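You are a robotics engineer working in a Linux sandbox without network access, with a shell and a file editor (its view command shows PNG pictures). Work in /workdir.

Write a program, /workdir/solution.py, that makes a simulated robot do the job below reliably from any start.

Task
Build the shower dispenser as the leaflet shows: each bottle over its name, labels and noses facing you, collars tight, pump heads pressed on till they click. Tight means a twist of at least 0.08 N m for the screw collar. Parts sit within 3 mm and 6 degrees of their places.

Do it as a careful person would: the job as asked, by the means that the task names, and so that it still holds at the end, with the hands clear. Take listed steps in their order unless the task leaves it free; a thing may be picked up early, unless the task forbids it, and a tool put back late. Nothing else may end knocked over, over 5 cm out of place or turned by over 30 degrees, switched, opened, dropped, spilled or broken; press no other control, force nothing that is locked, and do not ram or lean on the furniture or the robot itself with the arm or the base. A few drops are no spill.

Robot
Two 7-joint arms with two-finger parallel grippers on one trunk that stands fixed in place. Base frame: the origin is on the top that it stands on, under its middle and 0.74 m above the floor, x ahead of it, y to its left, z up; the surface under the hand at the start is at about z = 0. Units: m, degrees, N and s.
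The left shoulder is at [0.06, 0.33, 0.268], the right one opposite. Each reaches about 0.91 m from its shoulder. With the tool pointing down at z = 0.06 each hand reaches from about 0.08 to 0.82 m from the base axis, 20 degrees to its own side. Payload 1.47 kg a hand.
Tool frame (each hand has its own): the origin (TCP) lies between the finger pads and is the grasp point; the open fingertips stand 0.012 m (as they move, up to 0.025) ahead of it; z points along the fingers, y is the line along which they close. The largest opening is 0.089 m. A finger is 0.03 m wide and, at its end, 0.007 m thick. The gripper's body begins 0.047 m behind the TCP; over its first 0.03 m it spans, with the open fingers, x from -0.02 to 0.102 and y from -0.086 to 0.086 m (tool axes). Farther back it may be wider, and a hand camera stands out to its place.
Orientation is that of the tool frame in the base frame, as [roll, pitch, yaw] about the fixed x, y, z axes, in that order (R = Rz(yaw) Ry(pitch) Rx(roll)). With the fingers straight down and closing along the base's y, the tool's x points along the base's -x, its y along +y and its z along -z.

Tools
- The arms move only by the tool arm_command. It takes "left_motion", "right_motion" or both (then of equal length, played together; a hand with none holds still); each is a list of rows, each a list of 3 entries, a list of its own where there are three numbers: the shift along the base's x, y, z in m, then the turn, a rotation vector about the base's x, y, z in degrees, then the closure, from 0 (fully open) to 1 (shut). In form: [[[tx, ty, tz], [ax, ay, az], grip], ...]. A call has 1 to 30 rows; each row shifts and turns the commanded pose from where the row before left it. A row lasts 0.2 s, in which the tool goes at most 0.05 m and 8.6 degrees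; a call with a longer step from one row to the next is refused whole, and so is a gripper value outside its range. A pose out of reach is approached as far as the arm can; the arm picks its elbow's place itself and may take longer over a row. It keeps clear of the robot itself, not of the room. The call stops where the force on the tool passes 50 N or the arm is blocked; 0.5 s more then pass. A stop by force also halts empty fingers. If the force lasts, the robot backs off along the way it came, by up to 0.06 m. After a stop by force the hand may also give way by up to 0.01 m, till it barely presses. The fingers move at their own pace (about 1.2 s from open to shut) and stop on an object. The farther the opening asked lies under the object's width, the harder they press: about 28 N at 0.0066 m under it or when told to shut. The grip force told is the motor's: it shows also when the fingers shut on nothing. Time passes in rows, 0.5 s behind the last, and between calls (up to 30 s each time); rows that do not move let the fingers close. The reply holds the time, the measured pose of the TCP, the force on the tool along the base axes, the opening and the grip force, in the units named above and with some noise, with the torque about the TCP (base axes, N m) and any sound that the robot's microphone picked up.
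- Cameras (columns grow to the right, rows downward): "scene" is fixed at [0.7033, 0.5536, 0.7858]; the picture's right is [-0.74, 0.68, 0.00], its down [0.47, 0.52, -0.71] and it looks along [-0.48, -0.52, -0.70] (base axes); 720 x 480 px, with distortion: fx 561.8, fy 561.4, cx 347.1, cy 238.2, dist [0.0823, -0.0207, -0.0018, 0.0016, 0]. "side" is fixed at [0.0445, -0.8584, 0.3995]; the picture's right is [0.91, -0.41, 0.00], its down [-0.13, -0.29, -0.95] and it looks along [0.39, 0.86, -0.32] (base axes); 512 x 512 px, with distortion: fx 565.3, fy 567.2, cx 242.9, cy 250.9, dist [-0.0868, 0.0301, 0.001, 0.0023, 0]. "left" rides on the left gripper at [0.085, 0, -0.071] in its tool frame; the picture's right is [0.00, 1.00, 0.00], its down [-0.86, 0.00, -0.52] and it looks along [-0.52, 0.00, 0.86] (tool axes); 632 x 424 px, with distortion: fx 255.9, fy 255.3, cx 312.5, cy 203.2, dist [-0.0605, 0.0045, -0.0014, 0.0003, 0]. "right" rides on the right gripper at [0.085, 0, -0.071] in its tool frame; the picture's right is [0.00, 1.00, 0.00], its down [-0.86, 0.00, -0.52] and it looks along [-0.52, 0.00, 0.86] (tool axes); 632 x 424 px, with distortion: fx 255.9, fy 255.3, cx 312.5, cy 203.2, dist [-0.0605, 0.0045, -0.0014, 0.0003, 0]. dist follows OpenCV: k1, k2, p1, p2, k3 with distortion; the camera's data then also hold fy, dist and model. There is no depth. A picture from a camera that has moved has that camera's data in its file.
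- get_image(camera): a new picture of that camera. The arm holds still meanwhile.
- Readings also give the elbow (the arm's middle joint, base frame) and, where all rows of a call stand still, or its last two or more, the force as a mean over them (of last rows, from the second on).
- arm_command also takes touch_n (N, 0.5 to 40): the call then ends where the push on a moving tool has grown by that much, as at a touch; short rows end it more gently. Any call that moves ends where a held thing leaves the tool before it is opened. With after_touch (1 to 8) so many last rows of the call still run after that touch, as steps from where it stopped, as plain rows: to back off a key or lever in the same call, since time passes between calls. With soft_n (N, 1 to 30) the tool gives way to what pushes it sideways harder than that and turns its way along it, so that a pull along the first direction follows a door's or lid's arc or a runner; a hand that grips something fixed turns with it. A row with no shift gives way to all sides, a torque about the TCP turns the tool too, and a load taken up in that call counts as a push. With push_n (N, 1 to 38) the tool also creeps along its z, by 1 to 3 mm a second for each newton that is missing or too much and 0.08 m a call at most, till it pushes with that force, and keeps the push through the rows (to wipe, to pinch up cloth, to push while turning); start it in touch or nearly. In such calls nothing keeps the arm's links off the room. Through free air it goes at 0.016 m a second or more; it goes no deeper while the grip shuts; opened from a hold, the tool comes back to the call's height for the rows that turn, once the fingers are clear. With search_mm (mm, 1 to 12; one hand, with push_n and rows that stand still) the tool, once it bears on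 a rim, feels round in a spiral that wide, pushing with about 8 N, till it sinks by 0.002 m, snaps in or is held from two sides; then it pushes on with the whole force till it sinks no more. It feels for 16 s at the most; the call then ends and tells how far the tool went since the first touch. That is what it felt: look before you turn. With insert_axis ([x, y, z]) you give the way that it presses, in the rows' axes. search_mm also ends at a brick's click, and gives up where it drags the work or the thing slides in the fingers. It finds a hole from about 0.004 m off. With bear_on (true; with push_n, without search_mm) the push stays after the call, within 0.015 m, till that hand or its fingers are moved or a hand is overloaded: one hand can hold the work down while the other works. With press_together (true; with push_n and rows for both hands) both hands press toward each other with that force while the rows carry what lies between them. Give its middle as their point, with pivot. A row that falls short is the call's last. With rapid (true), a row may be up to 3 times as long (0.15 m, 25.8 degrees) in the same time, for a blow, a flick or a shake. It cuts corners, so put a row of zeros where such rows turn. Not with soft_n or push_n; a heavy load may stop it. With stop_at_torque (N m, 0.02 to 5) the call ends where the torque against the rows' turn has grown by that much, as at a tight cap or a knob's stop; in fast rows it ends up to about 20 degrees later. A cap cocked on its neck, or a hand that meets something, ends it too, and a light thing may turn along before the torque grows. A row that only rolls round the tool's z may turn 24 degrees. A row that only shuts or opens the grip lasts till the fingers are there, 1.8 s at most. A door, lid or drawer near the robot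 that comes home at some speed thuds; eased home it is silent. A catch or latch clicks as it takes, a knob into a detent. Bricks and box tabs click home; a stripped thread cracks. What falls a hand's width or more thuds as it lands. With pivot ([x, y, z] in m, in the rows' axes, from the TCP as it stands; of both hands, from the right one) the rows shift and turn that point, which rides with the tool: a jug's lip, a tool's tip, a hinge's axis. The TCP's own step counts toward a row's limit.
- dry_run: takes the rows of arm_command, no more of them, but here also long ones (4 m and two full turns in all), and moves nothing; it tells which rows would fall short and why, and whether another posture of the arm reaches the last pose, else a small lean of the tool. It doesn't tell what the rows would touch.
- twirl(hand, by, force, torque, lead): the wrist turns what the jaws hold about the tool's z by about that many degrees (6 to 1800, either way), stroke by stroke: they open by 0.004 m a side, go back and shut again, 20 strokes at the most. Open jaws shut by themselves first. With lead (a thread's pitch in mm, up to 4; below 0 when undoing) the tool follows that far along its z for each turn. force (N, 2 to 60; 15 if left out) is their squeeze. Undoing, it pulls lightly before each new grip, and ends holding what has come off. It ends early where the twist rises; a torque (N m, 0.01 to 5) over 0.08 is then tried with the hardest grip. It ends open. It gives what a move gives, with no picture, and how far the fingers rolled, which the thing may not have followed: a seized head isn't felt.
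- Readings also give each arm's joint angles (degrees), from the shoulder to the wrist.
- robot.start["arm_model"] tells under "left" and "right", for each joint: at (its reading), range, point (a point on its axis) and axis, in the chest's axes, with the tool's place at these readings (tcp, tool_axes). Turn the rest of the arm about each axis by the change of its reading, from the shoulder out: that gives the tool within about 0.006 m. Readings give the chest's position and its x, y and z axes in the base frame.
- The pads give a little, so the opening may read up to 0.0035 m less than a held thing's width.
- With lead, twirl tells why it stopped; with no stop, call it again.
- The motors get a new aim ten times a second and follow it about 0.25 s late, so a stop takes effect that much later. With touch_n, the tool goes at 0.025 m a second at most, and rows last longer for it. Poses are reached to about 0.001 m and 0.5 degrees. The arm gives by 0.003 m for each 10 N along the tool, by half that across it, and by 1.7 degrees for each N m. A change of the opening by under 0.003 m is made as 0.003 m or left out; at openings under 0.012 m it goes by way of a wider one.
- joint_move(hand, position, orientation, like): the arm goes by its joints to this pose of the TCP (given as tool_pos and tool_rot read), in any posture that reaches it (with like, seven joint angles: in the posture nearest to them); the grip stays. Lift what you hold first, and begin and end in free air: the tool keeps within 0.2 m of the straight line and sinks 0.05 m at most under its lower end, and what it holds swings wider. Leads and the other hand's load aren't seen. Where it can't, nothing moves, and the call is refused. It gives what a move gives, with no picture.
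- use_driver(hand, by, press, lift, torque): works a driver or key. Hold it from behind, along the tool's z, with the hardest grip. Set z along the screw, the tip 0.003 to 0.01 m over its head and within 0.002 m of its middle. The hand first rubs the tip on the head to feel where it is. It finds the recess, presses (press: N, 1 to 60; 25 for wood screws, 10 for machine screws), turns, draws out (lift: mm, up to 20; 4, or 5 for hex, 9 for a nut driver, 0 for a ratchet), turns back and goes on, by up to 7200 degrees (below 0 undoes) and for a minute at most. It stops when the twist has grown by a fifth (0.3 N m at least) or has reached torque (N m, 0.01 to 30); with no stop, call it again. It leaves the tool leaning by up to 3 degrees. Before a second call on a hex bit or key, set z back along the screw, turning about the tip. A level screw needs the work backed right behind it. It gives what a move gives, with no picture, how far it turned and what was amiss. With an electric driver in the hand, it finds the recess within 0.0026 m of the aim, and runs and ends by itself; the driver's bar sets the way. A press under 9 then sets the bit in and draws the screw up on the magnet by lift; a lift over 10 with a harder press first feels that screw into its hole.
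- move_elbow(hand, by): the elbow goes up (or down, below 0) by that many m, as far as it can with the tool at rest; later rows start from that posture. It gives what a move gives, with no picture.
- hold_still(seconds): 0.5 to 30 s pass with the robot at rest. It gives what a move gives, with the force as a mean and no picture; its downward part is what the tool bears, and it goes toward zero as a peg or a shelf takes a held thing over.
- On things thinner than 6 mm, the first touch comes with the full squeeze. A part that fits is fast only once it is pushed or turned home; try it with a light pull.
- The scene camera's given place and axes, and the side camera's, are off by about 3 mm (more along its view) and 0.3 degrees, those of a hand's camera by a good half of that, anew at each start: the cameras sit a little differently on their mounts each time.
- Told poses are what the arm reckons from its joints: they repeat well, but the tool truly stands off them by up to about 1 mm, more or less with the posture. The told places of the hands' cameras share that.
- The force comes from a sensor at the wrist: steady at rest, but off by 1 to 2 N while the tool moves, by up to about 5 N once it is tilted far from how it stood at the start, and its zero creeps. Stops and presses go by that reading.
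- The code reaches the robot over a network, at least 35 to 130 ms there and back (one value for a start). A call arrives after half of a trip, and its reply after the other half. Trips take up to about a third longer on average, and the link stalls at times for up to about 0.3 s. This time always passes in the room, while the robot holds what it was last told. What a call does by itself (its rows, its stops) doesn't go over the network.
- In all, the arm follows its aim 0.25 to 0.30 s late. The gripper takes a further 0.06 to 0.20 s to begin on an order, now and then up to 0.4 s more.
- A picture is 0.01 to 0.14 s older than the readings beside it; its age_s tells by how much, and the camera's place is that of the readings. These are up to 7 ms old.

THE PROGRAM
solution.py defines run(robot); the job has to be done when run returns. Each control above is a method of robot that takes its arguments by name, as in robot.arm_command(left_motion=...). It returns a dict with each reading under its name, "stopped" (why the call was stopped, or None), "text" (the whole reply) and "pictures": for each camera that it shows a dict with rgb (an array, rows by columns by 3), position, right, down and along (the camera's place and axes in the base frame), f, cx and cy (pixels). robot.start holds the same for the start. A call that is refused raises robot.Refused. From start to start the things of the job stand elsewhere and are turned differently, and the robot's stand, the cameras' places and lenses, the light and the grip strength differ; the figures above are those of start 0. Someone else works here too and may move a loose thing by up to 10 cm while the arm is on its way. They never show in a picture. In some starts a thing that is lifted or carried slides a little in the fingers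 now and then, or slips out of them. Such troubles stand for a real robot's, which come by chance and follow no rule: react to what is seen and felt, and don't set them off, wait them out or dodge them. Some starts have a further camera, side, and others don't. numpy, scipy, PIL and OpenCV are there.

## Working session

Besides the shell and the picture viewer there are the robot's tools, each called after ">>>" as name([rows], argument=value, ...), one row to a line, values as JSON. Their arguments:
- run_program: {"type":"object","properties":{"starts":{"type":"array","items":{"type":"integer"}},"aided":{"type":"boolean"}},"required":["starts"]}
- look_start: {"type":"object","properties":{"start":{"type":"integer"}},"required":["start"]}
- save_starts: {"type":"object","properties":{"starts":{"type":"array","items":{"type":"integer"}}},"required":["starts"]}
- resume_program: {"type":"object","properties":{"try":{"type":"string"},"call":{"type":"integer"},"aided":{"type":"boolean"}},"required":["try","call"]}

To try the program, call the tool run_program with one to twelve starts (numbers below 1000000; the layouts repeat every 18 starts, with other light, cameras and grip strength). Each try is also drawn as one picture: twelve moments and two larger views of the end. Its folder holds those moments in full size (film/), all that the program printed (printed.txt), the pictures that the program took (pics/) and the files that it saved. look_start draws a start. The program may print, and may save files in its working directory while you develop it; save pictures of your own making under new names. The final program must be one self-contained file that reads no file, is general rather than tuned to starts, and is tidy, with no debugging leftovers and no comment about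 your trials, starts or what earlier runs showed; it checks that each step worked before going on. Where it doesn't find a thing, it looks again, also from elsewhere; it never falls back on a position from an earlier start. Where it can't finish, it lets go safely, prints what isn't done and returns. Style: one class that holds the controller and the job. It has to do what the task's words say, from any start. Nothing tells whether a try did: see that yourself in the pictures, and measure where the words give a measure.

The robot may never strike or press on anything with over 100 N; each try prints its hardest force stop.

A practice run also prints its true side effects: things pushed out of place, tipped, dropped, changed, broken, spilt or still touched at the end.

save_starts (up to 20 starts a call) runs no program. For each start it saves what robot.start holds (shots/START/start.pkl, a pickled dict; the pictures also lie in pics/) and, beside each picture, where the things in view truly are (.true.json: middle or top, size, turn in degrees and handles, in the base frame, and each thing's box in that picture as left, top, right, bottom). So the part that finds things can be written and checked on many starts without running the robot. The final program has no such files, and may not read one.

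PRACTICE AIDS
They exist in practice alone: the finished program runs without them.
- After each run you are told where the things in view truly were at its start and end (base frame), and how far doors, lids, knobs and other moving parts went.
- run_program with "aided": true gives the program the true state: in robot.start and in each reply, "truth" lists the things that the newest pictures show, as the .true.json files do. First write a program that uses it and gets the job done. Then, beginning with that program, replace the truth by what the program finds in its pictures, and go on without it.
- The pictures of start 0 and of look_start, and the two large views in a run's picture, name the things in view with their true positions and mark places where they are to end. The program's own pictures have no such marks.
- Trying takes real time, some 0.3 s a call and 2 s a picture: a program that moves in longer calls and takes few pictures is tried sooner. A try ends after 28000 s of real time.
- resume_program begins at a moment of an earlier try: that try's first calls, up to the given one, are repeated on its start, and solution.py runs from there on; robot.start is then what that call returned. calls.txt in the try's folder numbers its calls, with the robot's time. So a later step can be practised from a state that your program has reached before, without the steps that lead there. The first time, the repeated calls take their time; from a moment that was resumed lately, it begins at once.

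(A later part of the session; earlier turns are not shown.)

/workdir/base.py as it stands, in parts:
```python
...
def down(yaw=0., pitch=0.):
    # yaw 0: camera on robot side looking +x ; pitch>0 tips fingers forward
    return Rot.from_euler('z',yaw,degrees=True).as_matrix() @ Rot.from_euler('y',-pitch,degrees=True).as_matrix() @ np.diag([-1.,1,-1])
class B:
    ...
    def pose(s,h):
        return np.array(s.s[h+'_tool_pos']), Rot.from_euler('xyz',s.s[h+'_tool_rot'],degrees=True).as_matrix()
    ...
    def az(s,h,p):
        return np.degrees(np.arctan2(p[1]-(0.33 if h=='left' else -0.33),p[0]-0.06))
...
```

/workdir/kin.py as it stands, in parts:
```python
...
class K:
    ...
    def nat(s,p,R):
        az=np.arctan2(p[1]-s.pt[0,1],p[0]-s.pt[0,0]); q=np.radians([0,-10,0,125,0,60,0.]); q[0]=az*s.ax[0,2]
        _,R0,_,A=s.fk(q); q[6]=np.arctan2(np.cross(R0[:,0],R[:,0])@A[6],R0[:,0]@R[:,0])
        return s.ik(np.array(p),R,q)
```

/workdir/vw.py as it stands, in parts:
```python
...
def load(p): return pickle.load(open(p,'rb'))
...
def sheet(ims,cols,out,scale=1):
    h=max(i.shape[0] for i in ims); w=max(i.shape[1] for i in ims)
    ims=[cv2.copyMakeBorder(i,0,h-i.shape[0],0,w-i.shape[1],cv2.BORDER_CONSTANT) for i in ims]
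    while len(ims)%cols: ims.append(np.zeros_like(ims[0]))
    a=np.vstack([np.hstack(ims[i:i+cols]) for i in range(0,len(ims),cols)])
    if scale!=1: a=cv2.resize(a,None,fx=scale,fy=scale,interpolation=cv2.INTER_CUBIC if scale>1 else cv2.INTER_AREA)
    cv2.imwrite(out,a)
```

```bash
cd /workdir
cat base.py kin.py > solution.py; cat >> solution.py <<'E'
def run(robot):
    b=B(robot); k={h:K(robot.start,h) for h in ('left','right')}; meta=[]; seen={}
    def jm(h,p,R):
        q=k[h].nat(np.array(p,float),R)
        if q is None or abs(q[6])>2.95 or q[3]>3.1: return False
        try: b.s=robot.joint_move(hand=h,position=list(p),orientation=list(Rot.from_matrix(R).as_euler('xyz',degrees=True)),like=list(np.degrees(q)))
        except robot.Refused as e: return False
        return True
    def pic(h,tag):
        r=robot.get_image(camera=h); p=dict(r['pictures'][h]); p['rgb']=cv2.imencode('.png',p['rgb'])[1]
        meta.append(dict(tag=tag,hand=h,pic=p,pose=b.pose(h),open=b.s[h+'_opening']))
        for t in r['truth']:
            if 'size' in t: seen[(t['name'],tuple(np.round(t['centre'],2)))]=t
    def look(h,c,yaw,dist,pitch,tag):
        R=down(yaw,pitch); d=R@np.array([-np.sin(.28),0,np.cos(.28)])
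        p=np.array(c)-dist*d-R@np.array([0.085,0,-0.071])
        if p[2]<0.19: p=p-d*(0.19-p[2])/-d[2]
        if p[0]>lx-0.08 and abs(p[1]-ly)<0.33: p[2]=max(p[2],0.3)
        if jm(h,p,R): pic(h,tag)
    jm('right',[0.3,-0.47,0.38],down(120))
    for h,sg in (('left',1),('right',-1)):
        for x,y,yaw in ((0.36,-0.05,90),(0.36,0.18,90),(0.45,0.3,180),(0.36,0.17,270),(0.36,0.45,270)):
            if jm(h,[x,sg*y,0.35],down(sg*yaw)): pic(h,'survey')
    L=[t for t in seen.values() if 'leaflet' in t['name']]; lx,ly=L[0]['centre'][:2] if L else (0.6,0)
    T=list(seen.values())
    for h,sg,names in (('left',1,('holder','bottle','bar')),('right',-1,('holder','collar','head'))):
        todo=[t for t in T if t['name'].split()[-1] in names]
        for off in (125,245):
            for t in todo:
                look(h,t['centre'],b.az(h,t['centre'])+sg*off,0.25,10,t['name'])
        if h=='left': jm(h,[0.3,0.47,0.38],down(240))
    pickle.dump(dict(views=meta,truth=list(seen.values()),start={a:v for a,v in robot.start.items() if a!='pictures'}),open('data.pkl','wb'))
E
```

```text
(no output)
```

>>> run_program(starts=[22,23,24,28,29,30,31,32,33,35], aided=true)

```text
start 22: the program ran to its end; ended at 87 s after 70 calls; force stops 0; side effects: none; picture: runs/009_start22/film.png
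truly, at the start (base frame, m): slate holder middle [0.371, -0.07, 0.068], turned -77.0 degrees; square green bottle middle [0.377, 0.132, 0.076], turned 76.0 degrees; square cream bottle middle [0.457, 0.287, 0.023], turned -27.0 degrees; square brown bottle middle [0.442, 0.213, 0.068], turned 10.0 degrees; locking bar middle [0.265, 0.24, 0.02], turned -90.0 degrees; dip-tube pump middle [0.39, -0.275, 0.088], turned -90.0 degrees; dip-tube pump middle [0.39, -0.33, 0.088], turned -90.0 degrees; dip-tube pump middle [0.39, -0.385, 0.088], turned -90.0 degrees; screw collar middle [0.338, -0.245, 0.019], turned 77.0 degrees; pump head middle [0.265, -0.17, 0.011], turned 6.0 degrees; screw collar middle [0.32, -0.33, 0.019], turned -90.0 degrees; pump head middle [0.245, -0.351, 0.019], turned -117.0 degrees; screw collar middle [0.262, -0.436, 0.016], turned 163.0 degrees; pump head middle [0.169, -0.23, 0.011], turned -5.0 degrees; dispenser leaflet middle [0.571, -0.078, 0.133], turned -91.0 degrees; pump board middle [0.32, -0.33, 0.065], turned -90.0 degrees
truly, at the end (base frame, m): slate holder middle [0.371, -0.07, 0.068], turned -77.0 degrees; square green bottle middle [0.377, 0.132, 0.076], turned 76.0 degrees; square cream bottle middle [0.457, 0.287, 0.023], turned -27.0 degrees; square brown bottle middle [0.442, 0.213, 0.068], turned 10.0 degrees; locking bar middle [0.265, 0.24, 0.02], turned -90.0 degrees; dip-tube pump middle [0.39, -0.275, 0.088], turned -90.0 degrees; dip-tube pump middle [0.39, -0.33, 0.088], turned -90.0 degrees; dip-tube pump middle [0.39, -0.385, 0.088], turned -90.0 degrees; screw collar middle [0.338, -0.245, 0.019], turned 77.0 degrees; pump head middle [0.265, -0.17, 0.011], turned 6.0 degrees; screw collar middle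 [0.32, -0.33, 0.019], turned -90.0 degrees; pump head middle [0.245, -0.351, 0.019], turned -117.0 degrees; screw collar middle [0.262, -0.436, 0.016], turned 163.0 degrees; pump head middle [0.169, -0.23, 0.011], turned -5.0 degrees; pump board middle [0.32, -0.33, 0.065], turned -90.0 degrees; dispenser leaflet middle [0.571, -0.078, 0.133], turned -91.0 degrees

start 23: the program ran to its end; ended at 84 s after 70 calls; force stops 0; side effects: none; picture: runs/009_start23/film.png
truly, at the start (base frame, m): slate holder middle [0.281, -0.005, 0.068], turned 29.0 degrees; square green bottle middle [0.441, 0.278, 0.068], turned 21.0 degrees; square cream bottle middle [0.351, 0.411, 0.076], turned -90.0 degrees; square brown bottle middle [0.441, 0.423, 0.068], turned -17.0 degrees; locking bar middle [0.265, 0.326, 0.02], turned -90.0 degrees; dip-tube pump middle [0.39, -0.175, 0.088], turned -90.0 degrees; dip-tube pump middle [0.39, -0.23, 0.088], turned -90.0 degrees; dip-tube pump middle [0.39, -0.285, 0.088], turned -90.0 degrees; screw collar middle [0.32, -0.175, 0.019], turned -90.0 degrees; pump head middle [0.252, -0.175, 0.019], turned -90.0 degrees; screw collar middle [0.32, -0.23, 0.019], turned -90.0 degrees; pump head middle [0.252, -0.23, 0.019], turned -90.0 degrees; screw collar middle [0.334, -0.303, 0.019], turned 140.0 degrees; pump head middle [0.199, -0.337, 0.009], turned -98.0 degrees; pump board middle [0.32, -0.23, 0.065], turned -90.0 degrees; dispenser leaflet middle [0.552, -0.035, 0.133], turned -85.0 degrees
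truly, at the end (base frame, m): slate holder middle [0.281, -0.005, 0.068], turned 29.0 degrees; square green bottle middle [0.441, 0.278, 0.068], turned 21.0 degrees; square cream bottle middle [0.351, 0.411, 0.076], turned -90.0 degrees; square brown bottle middle [0.441, 0.423, 0.068], turned -17.0 degrees; locking bar middle [0.265, 0.326, 0.02], turned -90.0 degrees; dip-tube pump middle [0.39, -0.175, 0.088], turned -90.0 degrees; dip-tube pump middle [0.39, -0.23, 0.088], turned -90.0 degrees; dip-tube pump middle [0.39, -0.285, 0.088], turned -90.0 degrees; screw collar middle [0.32, -0.175, 0.019], turned -90.0 degrees; pump head middle [0.252, -0.175, 0.019], turned -90.0 degrees; screw collar middle [0.32, -0.23, 0.019], turned -90.0 degrees; pump head middle [0.252, -0.23, 0.019], turned -90.0 degrees; screw collar middle [0.334, -0.303, 0.019], turned 140.0 degrees; pump head middle [0.199, -0.337, 0.009], turned -98.0 degrees; pump board middle [0.32, -0.23, 0.065], turned -90.0 degrees; yellow t-shirt middle [0.556, -0.392, 0.031], its own corners (two of the hem, then the upper outer ends) [[0.524, -0.403, 0.009], [0.55, -0.41, 0.001], [0.614, -0.478, 0.001], [0.529, -0.292, 0.002]], the middle of its top edge [0.599, -0.375, 0.002], 22% lying open

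start 24: the program ran to its end; ended at 80 s after 70 calls; force stops 0; side effects: none; picture: runs/009_start24/film.png
truly, at the start (base frame, m): slate holder middle [0.348, -0.059, 0.068], turned -11.0 degrees; square green bottle middle [0.382, 0.271, 0.076], turned -178.0 degrees; square cream bottle middle [0.483, 0.326, 0.068], turned 161.0 degrees; square brown bottle middle [0.514, 0.222, 0.023], turned -96.0 degrees; locking bar middle [0.315, 0.24, 0.02], turned -90.0 degrees; dip-tube pump middle [0.44, -0.275, 0.088], turned -90.0 degrees; dip-tube pump middle [0.44, -0.33, 0.088], turned -90.0 degrees; dip-tube pump middle [0.44, -0.385, 0.088], turned -90.0 degrees; screw collar middle [0.325, -0.224, 0.016], turned 40.0 degrees; pump head middle [0.302, -0.275, 0.019], turned -90.0 degrees; screw collar middle [0.37, -0.33, 0.019], turned -90.0 degrees; pump head middle [0.242, -0.33, 0.008], turned -99.0 degrees; screw collar middle [0.392, -0.432, 0.017], turned 128.0 degrees; pump head middle [0.289, -0.395, 0.019], turned -177.0 degrees; pump board middle [0.37, -0.33, 0.065], turned -90.0 degrees; dispenser leaflet middle [0.609, -0.076, 0.133], turned -92.0 degrees
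truly, at the end (base frame, m): slate holder middle [0.348, -0.059, 0.068], turned -11.0 degrees; square green bottle middle [0.382, 0.271, 0.076], turned -178.0 degrees; square cream bottle middle [0.483, 0.326, 0.068], turned 161.0 degrees; square brown bottle middle [0.514, 0.222, 0.023], turned -96.0 degrees; locking bar middle [0.315, 0.24, 0.02], turned -90.0 degrees; dip-tube pump middle [0.44, -0.275, 0.088], turned -90.0 degrees; dip-tube pump middle [0.44, -0.33, 0.088], turned -90.0 degrees; dip-tube pump middle [0.44, -0.385, 0.088], turned -90.0 degrees; screw collar middle [0.325, -0.224, 0.016], turned 40.0 degrees; pump head middle [0.302, -0.275, 0.019], turned -90.0 degrees; screw collar middle [0.37, -0.33, 0.019], turned -90.0 degrees; pump head middle [0.242, -0.33, 0.008], turned -99.0 degrees; screw collar middle [0.392, -0.432, 0.017], turned 128.0 degrees; pump head middle [0.289, -0.395, 0.019], turned -177.0 degrees; pump board middle [0.37, -0.33, 0.065], turned -90.0 degrees; yellow t-shirt middle [0.606, -0.492, 0.031], its own corners (two of the hem, then the upper outer ends) [[0.574, -0.503, 0.009], [0.6, -0.51, 0.001], [0.664, -0.578, 0.001], [0.579, -0.392, 0.002]], the middle of its top edge [0.649, -0.475, 0.002], 22% lying open

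start 28: the program ran to its end; ended at 79 s after 70 calls; force stops 0; side effects: none; picture: runs/009_start28/film.png
truly, at the start (base frame, m): slate holder middle [0.29, -0.109, 0.068], turned -91.0 degrees; square green bottle middle [0.475, 0.165, 0.023], turned 117.0 degrees; square cream bottle middle [0.36, 0.267, 0.076], turned -92.0 degrees; square brown bottle middle [0.485, 0.234, 0.023], turned -69.0 degrees; locking bar middle [0.272, 0.185, 0.02], turned -92.0 degrees; dip-tube pump middle [0.39, -0.325, 0.088], turned -90.0 degrees; dip-tube pump middle [0.39, -0.38, 0.088], turned -90.0 degrees; dip-tube pump middle [0.39, -0.435, 0.088], turned -90.0 degrees; screw collar middle [0.326, -0.286, 0.019], turned -27.0 degrees; pump head middle [0.274, -0.289, 0.011], turned 5.0 degrees; screw collar middle [0.212, -0.322, 0.017], turned -107.0 degrees; pump head middle [0.252, -0.38, 0.019], turned -90.0 degrees; screw collar middle [0.315, -0.487, 0.016], turned 70.0 degrees; pump head middle [0.251, -0.451, 0.019], turned -93.0 degrees; dispenser leaflet middle [0.558, -0.125, 0.133], turned -90.0 degrees
truly, at the end (base frame, m): slate holder middle [0.29, -0.109, 0.068], turned -91.0 degrees; square green bottle middle [0.475, 0.165, 0.023], turned 117.0 degrees; square cream bottle middle [0.36, 0.267, 0.076], turned -92.0 degrees; square brown bottle middle [0.485, 0.234, 0.023], turned -69.0 degrees; locking bar middle [0.272, 0.185, 0.02], turned -92.0 degrees; dip-tube pump middle [0.39, -0.325, 0.088], turned -90.0 degrees; dip-tube pump middle [0.39, -0.38, 0.088], turned -90.0 degrees; dip-tube pump middle [0.39, -0.435, 0.088], turned -90.0 degrees; screw collar middle [0.326, -0.286, 0.019], turned -27.0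 degrees; pump head middle [0.274, -0.289, 0.011], turned 5.0 degrees; screw collar middle [0.212, -0.322, 0.017], turned -107.0 degrees; pump head middle [0.252, -0.38, 0.019], turned -90.0 degrees; screw collar middle [0.315, -0.487, 0.016], turned 70.0 degrees; pump head middle [0.251, -0.451, 0.019], turned -93.0 degrees; pump board middle [0.32, -0.38, 0.065], turned -90.0 degrees; yellow t-shirt middle [0.556, -0.541, 0.031], its own corners (two of the hem, then the upper outer ends) [[0.524, -0.553, 0.009], [0.55, -0.56, 0.001], [0.614, -0.628, 0.001], [0.529, -0.442, 0.002]], the middle of its top edge [0.6, -0.525, 0.002], 22% lying open

start 29: the program ran to its end; ended at 80 s after 70 calls; force stops 0; side effects: none; picture: runs/009_start29/film.png
truly, at the start (base frame, m): slate holder middle [0.235, 0.104, 0.068], turned -100.0 degrees; square green bottle middle [0.372, 0.194, 0.023], turned 158.0 degrees; square cream bottle middle [0.36, 0.421, 0.073], turned 135.0 degrees; square brown bottle middle [0.374, 0.34, 0.068], turned 165.0 degrees; locking bar middle [0.215, 0.39, 0.02], turned -90.0 degrees; dip-tube pump middle [0.34, -0.125, 0.088], turned -90.0 degrees; dip-tube pump middle [0.34, -0.18, 0.088], turned -90.0 degrees; dip-tube pump middle [0.34, -0.235, 0.088], turned -90.0 degrees; screw collar middle [0.291, -0.129, 0.019], turned -29.0 degrees; pump head middle [0.197, -0.077, 0.019], turned -144.0 degrees; screw collar middle [0.362, -0.288, 0.016], turned -93.0 degrees; pump head middle [0.149, -0.151, 0.011], turned -78.0 degrees; screw collar middle [0.272, -0.264, 0.019], turned 31.0 degrees; pump head middle [0.189, -0.265, 0.019], turned -41.0 degrees; pump board middle [0.27, -0.18, 0.065], turned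 -90.0 degrees; yellow t-shirt middle [0.506, -0.342, 0.031], its own corners (two of the hem, then the upper outer ends) [[0.474, -0.353, 0.009], [0.5, -0.36, 0.001], [0.564, -0.428, 0.001], [0.479, -0.242, 0.002]], the middle of its top edge [0.55, -0.325, 0.002], 22% lying open
truly, at the end (base frame, m): slate holder middle [0.235, 0.104, 0.068], turned -100.0 degrees; square green bottle middle [0.372, 0.194, 0.023], turned 158.0 degrees; square cream bottle middle [0.36, 0.421, 0.073], turned 135.0 degrees; square brown bottle middle [0.374, 0.34, 0.068], turned 165.0 degrees; locking bar middle [0.215, 0.39, 0.02], turned -90.0 degrees; dip-tube pump middle [0.34, -0.125, 0.088], turned -90.0 degrees; dip-tube pump middle [0.34, -0.18, 0.088], turned -90.0 degrees; dip-tube pump middle [0.34, -0.235, 0.088], turned -90.0 degrees; screw collar middle [0.291, -0.129, 0.019], turned -29.0 degrees; pump head middle [0.197, -0.077, 0.019], turned -144.0 degrees; screw collar middle [0.362, -0.288, 0.016], turned -93.0 degrees; pump head middle [0.149, -0.151, 0.011], turned -78.0 degrees; screw collar middle [0.272, -0.264, 0.019], turned 31.0 degrees; pump head middle [0.189, -0.265, 0.019], turned -41.0 degrees; pump board middle [0.27, -0.18, 0.065], turned -90.0 degrees; yellow t-shirt middle [0.506, -0.342, 0.031], its own corners (two of the hem, then the upper outer ends) [[0.474, -0.353, 0.009], [0.5, -0.36, 0.001], [0.564, -0.428, 0.001], [0.479, -0.242, 0.002]], the middle of its top edge [0.55, -0.325, 0.002], 22% lying open

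start 30: the program ran to its end; ended at 75 s after 70 calls; force stops 0; side effects: none; picture: runs/009_start30/film.png
truly, at the start (base frame, m): slate holder middle [0.354, -0.097, 0.068], turned 37.0 degrees; square green bottle middle [0.469, 0.083, 0.068], turned 176.0 degrees; square cream bottle middle [0.386, 0.256, 0.076], turned 16.0 degrees; square brown bottle middle [0.369, 0.159, 0.076], turned 96.0 degrees; locking bar middle [0.301, 0.18, 0.02], turned -86.0 degrees; dip-tube pump middle [0.44, -0.325, 0.088], turned -90.0 degrees; dip-tube pump middle [0.44, -0.38, 0.088], turned -90.0 degrees; dip-tube pump middle [0.44, -0.435, 0.088], turned -90.0 degrees; screw collar middle [0.366, -0.247, 0.011], turned 91.0 degrees; pump head middle [0.375, -0.314, 0.019], turned -148.0 degrees; screw collar middle [0.37, -0.38, 0.019], turned -90.0 degrees; pump head middle [0.262, -0.313, 0.011], turned 177.0 degrees; screw collar middle [0.387, -0.464, 0.019], turned -58.0 degrees; pump head middle [0.301, -0.533, 0.011], turned -86.0 degrees; dispenser leaflet middle [0.617, -0.121, 0.133], turned -89.0 degrees; bottle board middle [0.346, 0.183, 0.008], turned -86.0 degrees
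truly, at the end (base frame, m): slate holder middle [0.354, -0.097, 0.068], turned 37.0 degrees; square green bottle middle [0.469, 0.083, 0.068], turned 176.0 degrees; square cream bottle middle [0.386, 0.256, 0.076], turned 16.0 degrees; square brown bottle middle [0.369, 0.159, 0.076], turned 96.0 degrees; locking bar middle [0.301, 0.18, 0.02], turned -86.0 degrees; dip-tube pump middle [0.44, -0.325, 0.088], turned -90.0 degrees; dip-tube pump middle [0.44, -0.38, 0.088], turned -90.0 degrees; dip-tube pump middle [0.44, -0.435, 0.088], turned -90.0 degrees; screw collar middle [0.366, -0.247, 0.011], turned 91.0 degrees; pump head middle [0.375, -0.314, 0.019], turned -148.0 degrees; screw collar middle [0.37, -0.38, 0.019], turned -90.0 degrees; pump head middle [0.262, -0.313, 0.011], turned 177.0 degrees; screw collar middle [0.387, -0.464, 0.019], turned -58.0 degrees; pump head middle [0.301, -0.533, 0.011], turned -86.0 degrees; pump board middle [0.37, -0.38, 0.065], turned -90.0 degrees; yellow t-shirt middle [0.606, -0.542, 0.031], its own corners (two of the hem, then the upper outer ends) [[0.574, -0.553, 0.009], [0.6, -0.56, 0.001], [0.664, -0.628, 0.001], [0.579, -0.442, 0.002]], the middle of its top edge [0.649, -0.525, 0.002], 22% lying open

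start 31: the program ran to its end; ended at 81 s after 70 calls; force stops 0; side effects: none; picture: runs/009_start31/film.png
truly, at the start (base frame, m): slate holder middle [0.337, 0.086, 0.068], turned 141.0 degrees; square green bottle middle [0.472, 0.28, 0.068], turned 35.0 degrees; square cream bottle middle [0.482, 0.352, 0.068], turned 88.0 degrees; square brown bottle middle [0.42, 0.423, 0.076], turned 170.0 degrees; locking bar middle [0.315, 0.39, 0.02], turned -90.0 degrees; dip-tube pump middle [0.44, -0.125, 0.088], turned -90.0 degrees; dip-tube pump middle [0.44, -0.18, 0.088], turned -90.0 degrees; dip-tube pump middle [0.44, -0.235, 0.088], turned -90.0 degrees; screw collar middle [0.311, -0.079, 0.018], turned 93.0 degrees; pump head middle [0.368, -0.087, 0.019], turned -149.0 degrees; screw collar middle [0.39, -0.182, 0.019], turned -14.0 degrees; pump head middle [0.294, -0.329, 0.011], turned -95.0 degrees; screw collar middle [0.362, -0.254, 0.019], turned 171.0 degrees; pump head middle [0.273, -0.205, 0.019], turned 178.0 degrees; pump board middle [0.37, -0.18, 0.065], turned -90.0 degrees; dispenser leaflet middle [0.623, 0.03, 0.133], turned -89.0 degrees
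truly, at the end (base frame, m): slate holder middle [0.337, 0.086, 0.068], turned 141.0 degrees; square green bottle middle [0.472, 0.28, 0.068], turned 35.0 degrees; square cream bottle middle [0.482, 0.352, 0.068], turned 88.0 degrees; square brown bottle middle [0.42, 0.423, 0.076], turned 170.0 degrees; locking bar middle [0.315, 0.39, 0.02], turned -90.0 degrees; dip-tube pump middle [0.44, -0.125, 0.088], turned -90.0 degrees; dip-tube pump middle [0.44, -0.18, 0.088], turned -90.0 degrees; dip-tube pump middle [0.44, -0.235, 0.088], turned -90.0 degrees; screw collar middle [0.311, -0.079, 0.018], turned 93.0 degrees; pump head middle [0.368, -0.087, 0.019], turned -149.0 degrees; screw collar middle [0.39, -0.182, 0.019], turned -14.0 degrees; pump head middle [0.294, -0.329, 0.011], turned -95.0 degrees; screw collar middle [0.362, -0.254, 0.019], turned 171.0 degrees; pump head middle [0.273, -0.205, 0.019], turned 178.0 degrees; pump board middle [0.37, -0.18, 0.065], turned -90.0 degrees; yellow t-shirt middle [0.606, -0.342, 0.031], its own corners (two of the hem, then the upper outer ends) [[0.574, -0.353, 0.009], [0.6, -0.36, 0.001], [0.664, -0.428, 0.001], [0.579, -0.242, 0.002]], the middle of its top edge [0.65, -0.325, 0.002], 22% lying open

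start 32: the program ran to its end; ended at 80 s after 70 calls; force stops 0; side effects: none; picture: runs/009_start32/film.png
truly, at the start (base frame, m): slate holder middle [0.361, -0.016, 0.068], turned 172.0 degrees; square green bottle middle [0.507, 0.246, 0.062], turned 89.0 degrees; square cream bottle middle [0.49, 0.426, 0.068], turned -25.0 degrees; square brown bottle middle [0.507, 0.358, 0.023], turned 25.0 degrees; locking bar middle [0.313, 0.33, 0.02], turned -90.0 degrees; dip-tube pump middle [0.44, -0.175, 0.088], turned -90.0 degrees; dip-tube pump middle [0.44, -0.23, 0.088], turned -90.0 degrees; dip-tube pump middle [0.44, -0.285, 0.088], turned -90.0 degrees; screw collar middle [0.391, -0.157, 0.019], turned 19.0 degrees; pump head middle [0.302, -0.175, 0.019], turned -90.0 degrees; screw collar middle [0.37, -0.23, 0.019], turned -90.0 degrees; pump head middle [0.291, -0.23, 0.019], turned 19.0 degrees; screw collar middle [0.379, -0.29, 0.019], turned 100.0 degrees; pump head middle [0.303, -0.322, 0.019], turned 98.0 degrees; dispenser leaflet middle [0.605, 0.04, 0.133], turned -90.0 degrees; pump board middle [0.37, -0.23, 0.065], turned -90.0 degrees
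truly, at the end (base frame, m): slate holder middle [0.361, -0.016, 0.068], turned 172.0 degrees; square green bottle middle [0.507, 0.246, 0.062], turned 89.0 degrees; square cream bottle middle [0.49, 0.426, 0.068], turned -25.0 degrees; square brown bottle middle [0.507, 0.358, 0.023], turned 25.0 degrees; locking bar middle [0.313, 0.33, 0.02], turned -90.0 degrees; dip-tube pump middle [0.44, -0.175, 0.088], turned -90.0 degrees; dip-tube pump middle [0.44, -0.23, 0.088], turned -90.0 degrees; dip-tube pump middle [0.44, -0.285, 0.088], turned -90.0 degrees; screw collar middle [0.391, -0.157, 0.019], turned 19.0 degrees; pump head middle [0.302, -0.175, 0.019], turned -90.0 degrees; screw collar middle [0.37, -0.23, 0.019], turned -90.0 degrees; pump head middle [0.291, -0.23, 0.019], turned 19.0 degrees; screw collar middle [0.379, -0.29, 0.019], turned 100.0 degrees; pump head middle [0.303, -0.322, 0.019], turned 98.0 degrees; pump board middle [0.37, -0.23, 0.065], turned -90.0 degrees; yellow t-shirt middle [0.606, -0.392, 0.031], its own corners (two of the hem, then the upper outer ends) [[0.574, -0.403, 0.009], [0.6, -0.41, 0.001], [0.664, -0.478, 0.001], [0.579, -0.292, 0.002]], the middle of its top edge [0.649, -0.375, 0.002], 22% lying open

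start 33: the program ran to its end; ended at 82 s after 70 calls; force stops 0; side effects: none; picture: runs/009_start33/film.png
truly, at the start (base frame, m): slate holder middle [0.242, 0.046, 0.068], turned -89.0 degrees; square green bottle middle [0.379, 0.314, 0.068], turned 17.0 degrees; square cream bottle middle [0.385, 0.402, 0.068], turned 48.0 degrees; square brown bottle middle [0.326, 0.218, 0.076], turned 90.0 degrees; locking bar middle [0.215, 0.34, 0.02], turned -90.0 degrees; dip-tube pump middle [0.34, -0.175, 0.088], turned -90.0 degrees; dip-tube pump middle [0.34, -0.23, 0.088], turned -90.0 degrees; dip-tube pump middle [0.34, -0.285, 0.088], turned -90.0 degrees; screw collar middle [0.294, -0.142, 0.019], turned 157.0 degrees; pump head middle [0.201, -0.139, 0.019], turned -145.0 degrees; screw collar middle [0.376, -0.329, 0.016], turned 94.0 degrees; pump head middle [0.363, -0.125, 0.011], turned -98.0 degrees; screw collar middle [0.208, -0.253, 0.019], turned -102.0 degrees; pump head middle [0.228, -0.308, 0.019], turned -171.0 degrees; yellow t-shirt middle [0.506, -0.392, 0.031], its own corners (two of the hem, then the upper outer ends) [[0.474, -0.403, 0.009], [0.5, -0.41, 0.001], [0.564, -0.478, 0.001], [0.479, -0.292, 0.002]], the middle of its top edge [0.549, -0.375, 0.002], 22% lying open; dispenser leaflet middle [0.511, 0.027, 0.133], turned -91.0 degrees
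truly, at the end (base frame, m): slate holder middle [0.242, 0.046, 0.068], turned -89.0 degrees; square green bottle middle [0.379, 0.314, 0.068], turned 17.0 degrees; square cream bottle middle [0.385, 0.402, 0.068], turned 48.0 degrees; square brown bottle middle [0.326, 0.218, 0.076], turned 90.0 degrees; locking bar middle [0.215, 0.34, 0.02], turned -90.0 degrees; dip-tube pump middle [0.34, -0.175, 0.088], turned -90.0 degrees; dip-tube pump middle [0.34, -0.23, 0.088], turned -90.0 degrees; dip-tube pump middle [0.34, -0.285, 0.088], turned -90.0 degrees; screw collar middle [0.294, -0.142, 0.019], turned 157.0 degrees; pump head middle [0.201, -0.139, 0.019], turned -145.0 degrees; screw collar middle [0.376, -0.329, 0.016], turned 94.0 degrees; pump head middle [0.363, -0.125, 0.011], turned -98.0 degrees; screw collar middle [0.208, -0.253, 0.019], turned -102.0 degrees; pump head middle [0.228, -0.308, 0.019], turned -171.0 degrees; pump board middle [0.27, -0.23, 0.065], turned -90.0 degrees; yellow t-shirt middle [0.506, -0.392, 0.031], its own corners (two of the hem, then the upper outer ends) [[0.474, -0.403, 0.009], [0.5, -0.41, 0.001], [0.564, -0.478, 0.001], [0.479, -0.292, 0.002]], the middle of its top edge [0.549, -0.375, 0.002], 22% lying open

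start 35: the program ran to its end; ended at 76 s after 70 calls; force stops 0; side effects: none; picture: runs/009_start35/film.png
truly, at the start (base frame, m): slate holder middle [0.376, -0.01, 0.068], turned -63.0 degrees; square green bottle middle [0.487, 0.312, 0.068], turned -93.0 degrees; square cream bottle middle [0.43, 0.197, 0.076], turned -50.0 degrees; square brown bottle middle [0.389, 0.314, 0.076], turned 119.0 degrees; locking bar middle [0.315, 0.29, 0.02], turned -90.0 degrees; dip-tube pump middle [0.44, -0.225, 0.088], turned -90.0 degrees; dip-tube pump middle [0.44, -0.28, 0.088], turned -90.0 degrees; dip-tube pump middle [0.44, -0.335, 0.088], turned -90.0 degrees; screw collar middle [0.37, -0.225, 0.019], turned -90.0 degrees; pump head middle [0.307, -0.192, 0.019], turned -103.0 degrees; screw collar middle [0.37, -0.28, 0.019], turned -90.0 degrees; pump head middle [0.281, -0.266, 0.019], turned 111.0 degrees; screw collar middle [0.381, -0.382, 0.017], turned -113.0 degrees; pump head middle [0.299, -0.431, 0.011], turned -87.0 degrees; pump board middle [0.37, -0.28, 0.065], turned -90.0 degrees; dispenser leaflet middle [0.597, -0.044, 0.133], turned -88.0 degrees
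truly, at the end (base frame, m): slate holder middle [0.376, -0.01, 0.068], turned -63.0 degrees; square green bottle middle [0.487, 0.312, 0.068], turned -93.0 degrees; square cream bottle middle [0.43, 0.197, 0.076], turned -50.0 degrees; square brown bottle middle [0.389, 0.314, 0.076], turned 119.0 degrees; locking bar middle [0.315, 0.29, 0.02], turned -90.0 degrees; dip-tube pump middle [0.44, -0.225, 0.088], turned -90.0 degrees; dip-tube pump middle [0.44, -0.28, 0.088], turned -90.0 degrees; dip-tube pump middle [0.44, -0.335, 0.088], turned -90.0 degrees; screw collar middle [0.37, -0.225, 0.019], turned -90.0 degrees; pump head middle [0.307, -0.192, 0.019], turned -103.0 degrees; screw collar middle [0.37, -0.28, 0.019], turned -90.0 degrees; pump head middle [0.281, -0.266, 0.019], turned 111.0 degrees; screw collar middle [0.381, -0.382, 0.017], turned -113.0 degrees; pump head middle [0.299, -0.431, 0.011], turned -87.0 degrees; pump board middle [0.37, -0.28, 0.065], turned -90.0 degrees; yellow t-shirt middle [0.606, -0.442, 0.031], its own corners (two of the hem, then the upper outer ends) [[0.574, -0.453, 0.009], [0.6, -0.46, 0.001], [0.664, -0.528, 0.001], [0.579, -0.342, 0.002]], the middle of its top edge [0.649, -0.425, 0.002], 22% lying open
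```

```bash
cd /workdir; ls runs; df -h . | tail -1
```

```text
002_start1
003_start0
004_start0
005_start0
006_start0
007_start0
008_start3
008_start4
008_start5
009_start22
009_start23
009_start24
009_start28
009_start29
009_start30
009_start31
009_start32
009_start33
009_start35
/dev/vda        252G  2.0G   80G   3% /
```

```bash
cd /workdir
cat > ds.py <<'E'
import pickle,cv2,numpy as np
STARTS=[22,23,24,28,29,30,31,32,33,35]
def data(n):
    D=pickle.load(open(f'/workdir/runs/009_start{n}/data.pkl','rb'))
    for v in D['views']: v['pic']['rgb']=cv2.imdecode(v['pic']['rgb'],1)
    return D
E
python3 -c "
from ds import *; from vw import *
ims=[]
for n,i in ((22,2),(23,7),(24,1),(28,3),(29,4),(30,8),(31,7),(32,1),(33,6)):
    D=data(n); ims.append(np.ascontiguousarray(D['views'][i]['pic']['rgb'][:,:,::-1][:330]))
sheet(ims,3,'v/a.png',1)"
```

```text
(no output)
```

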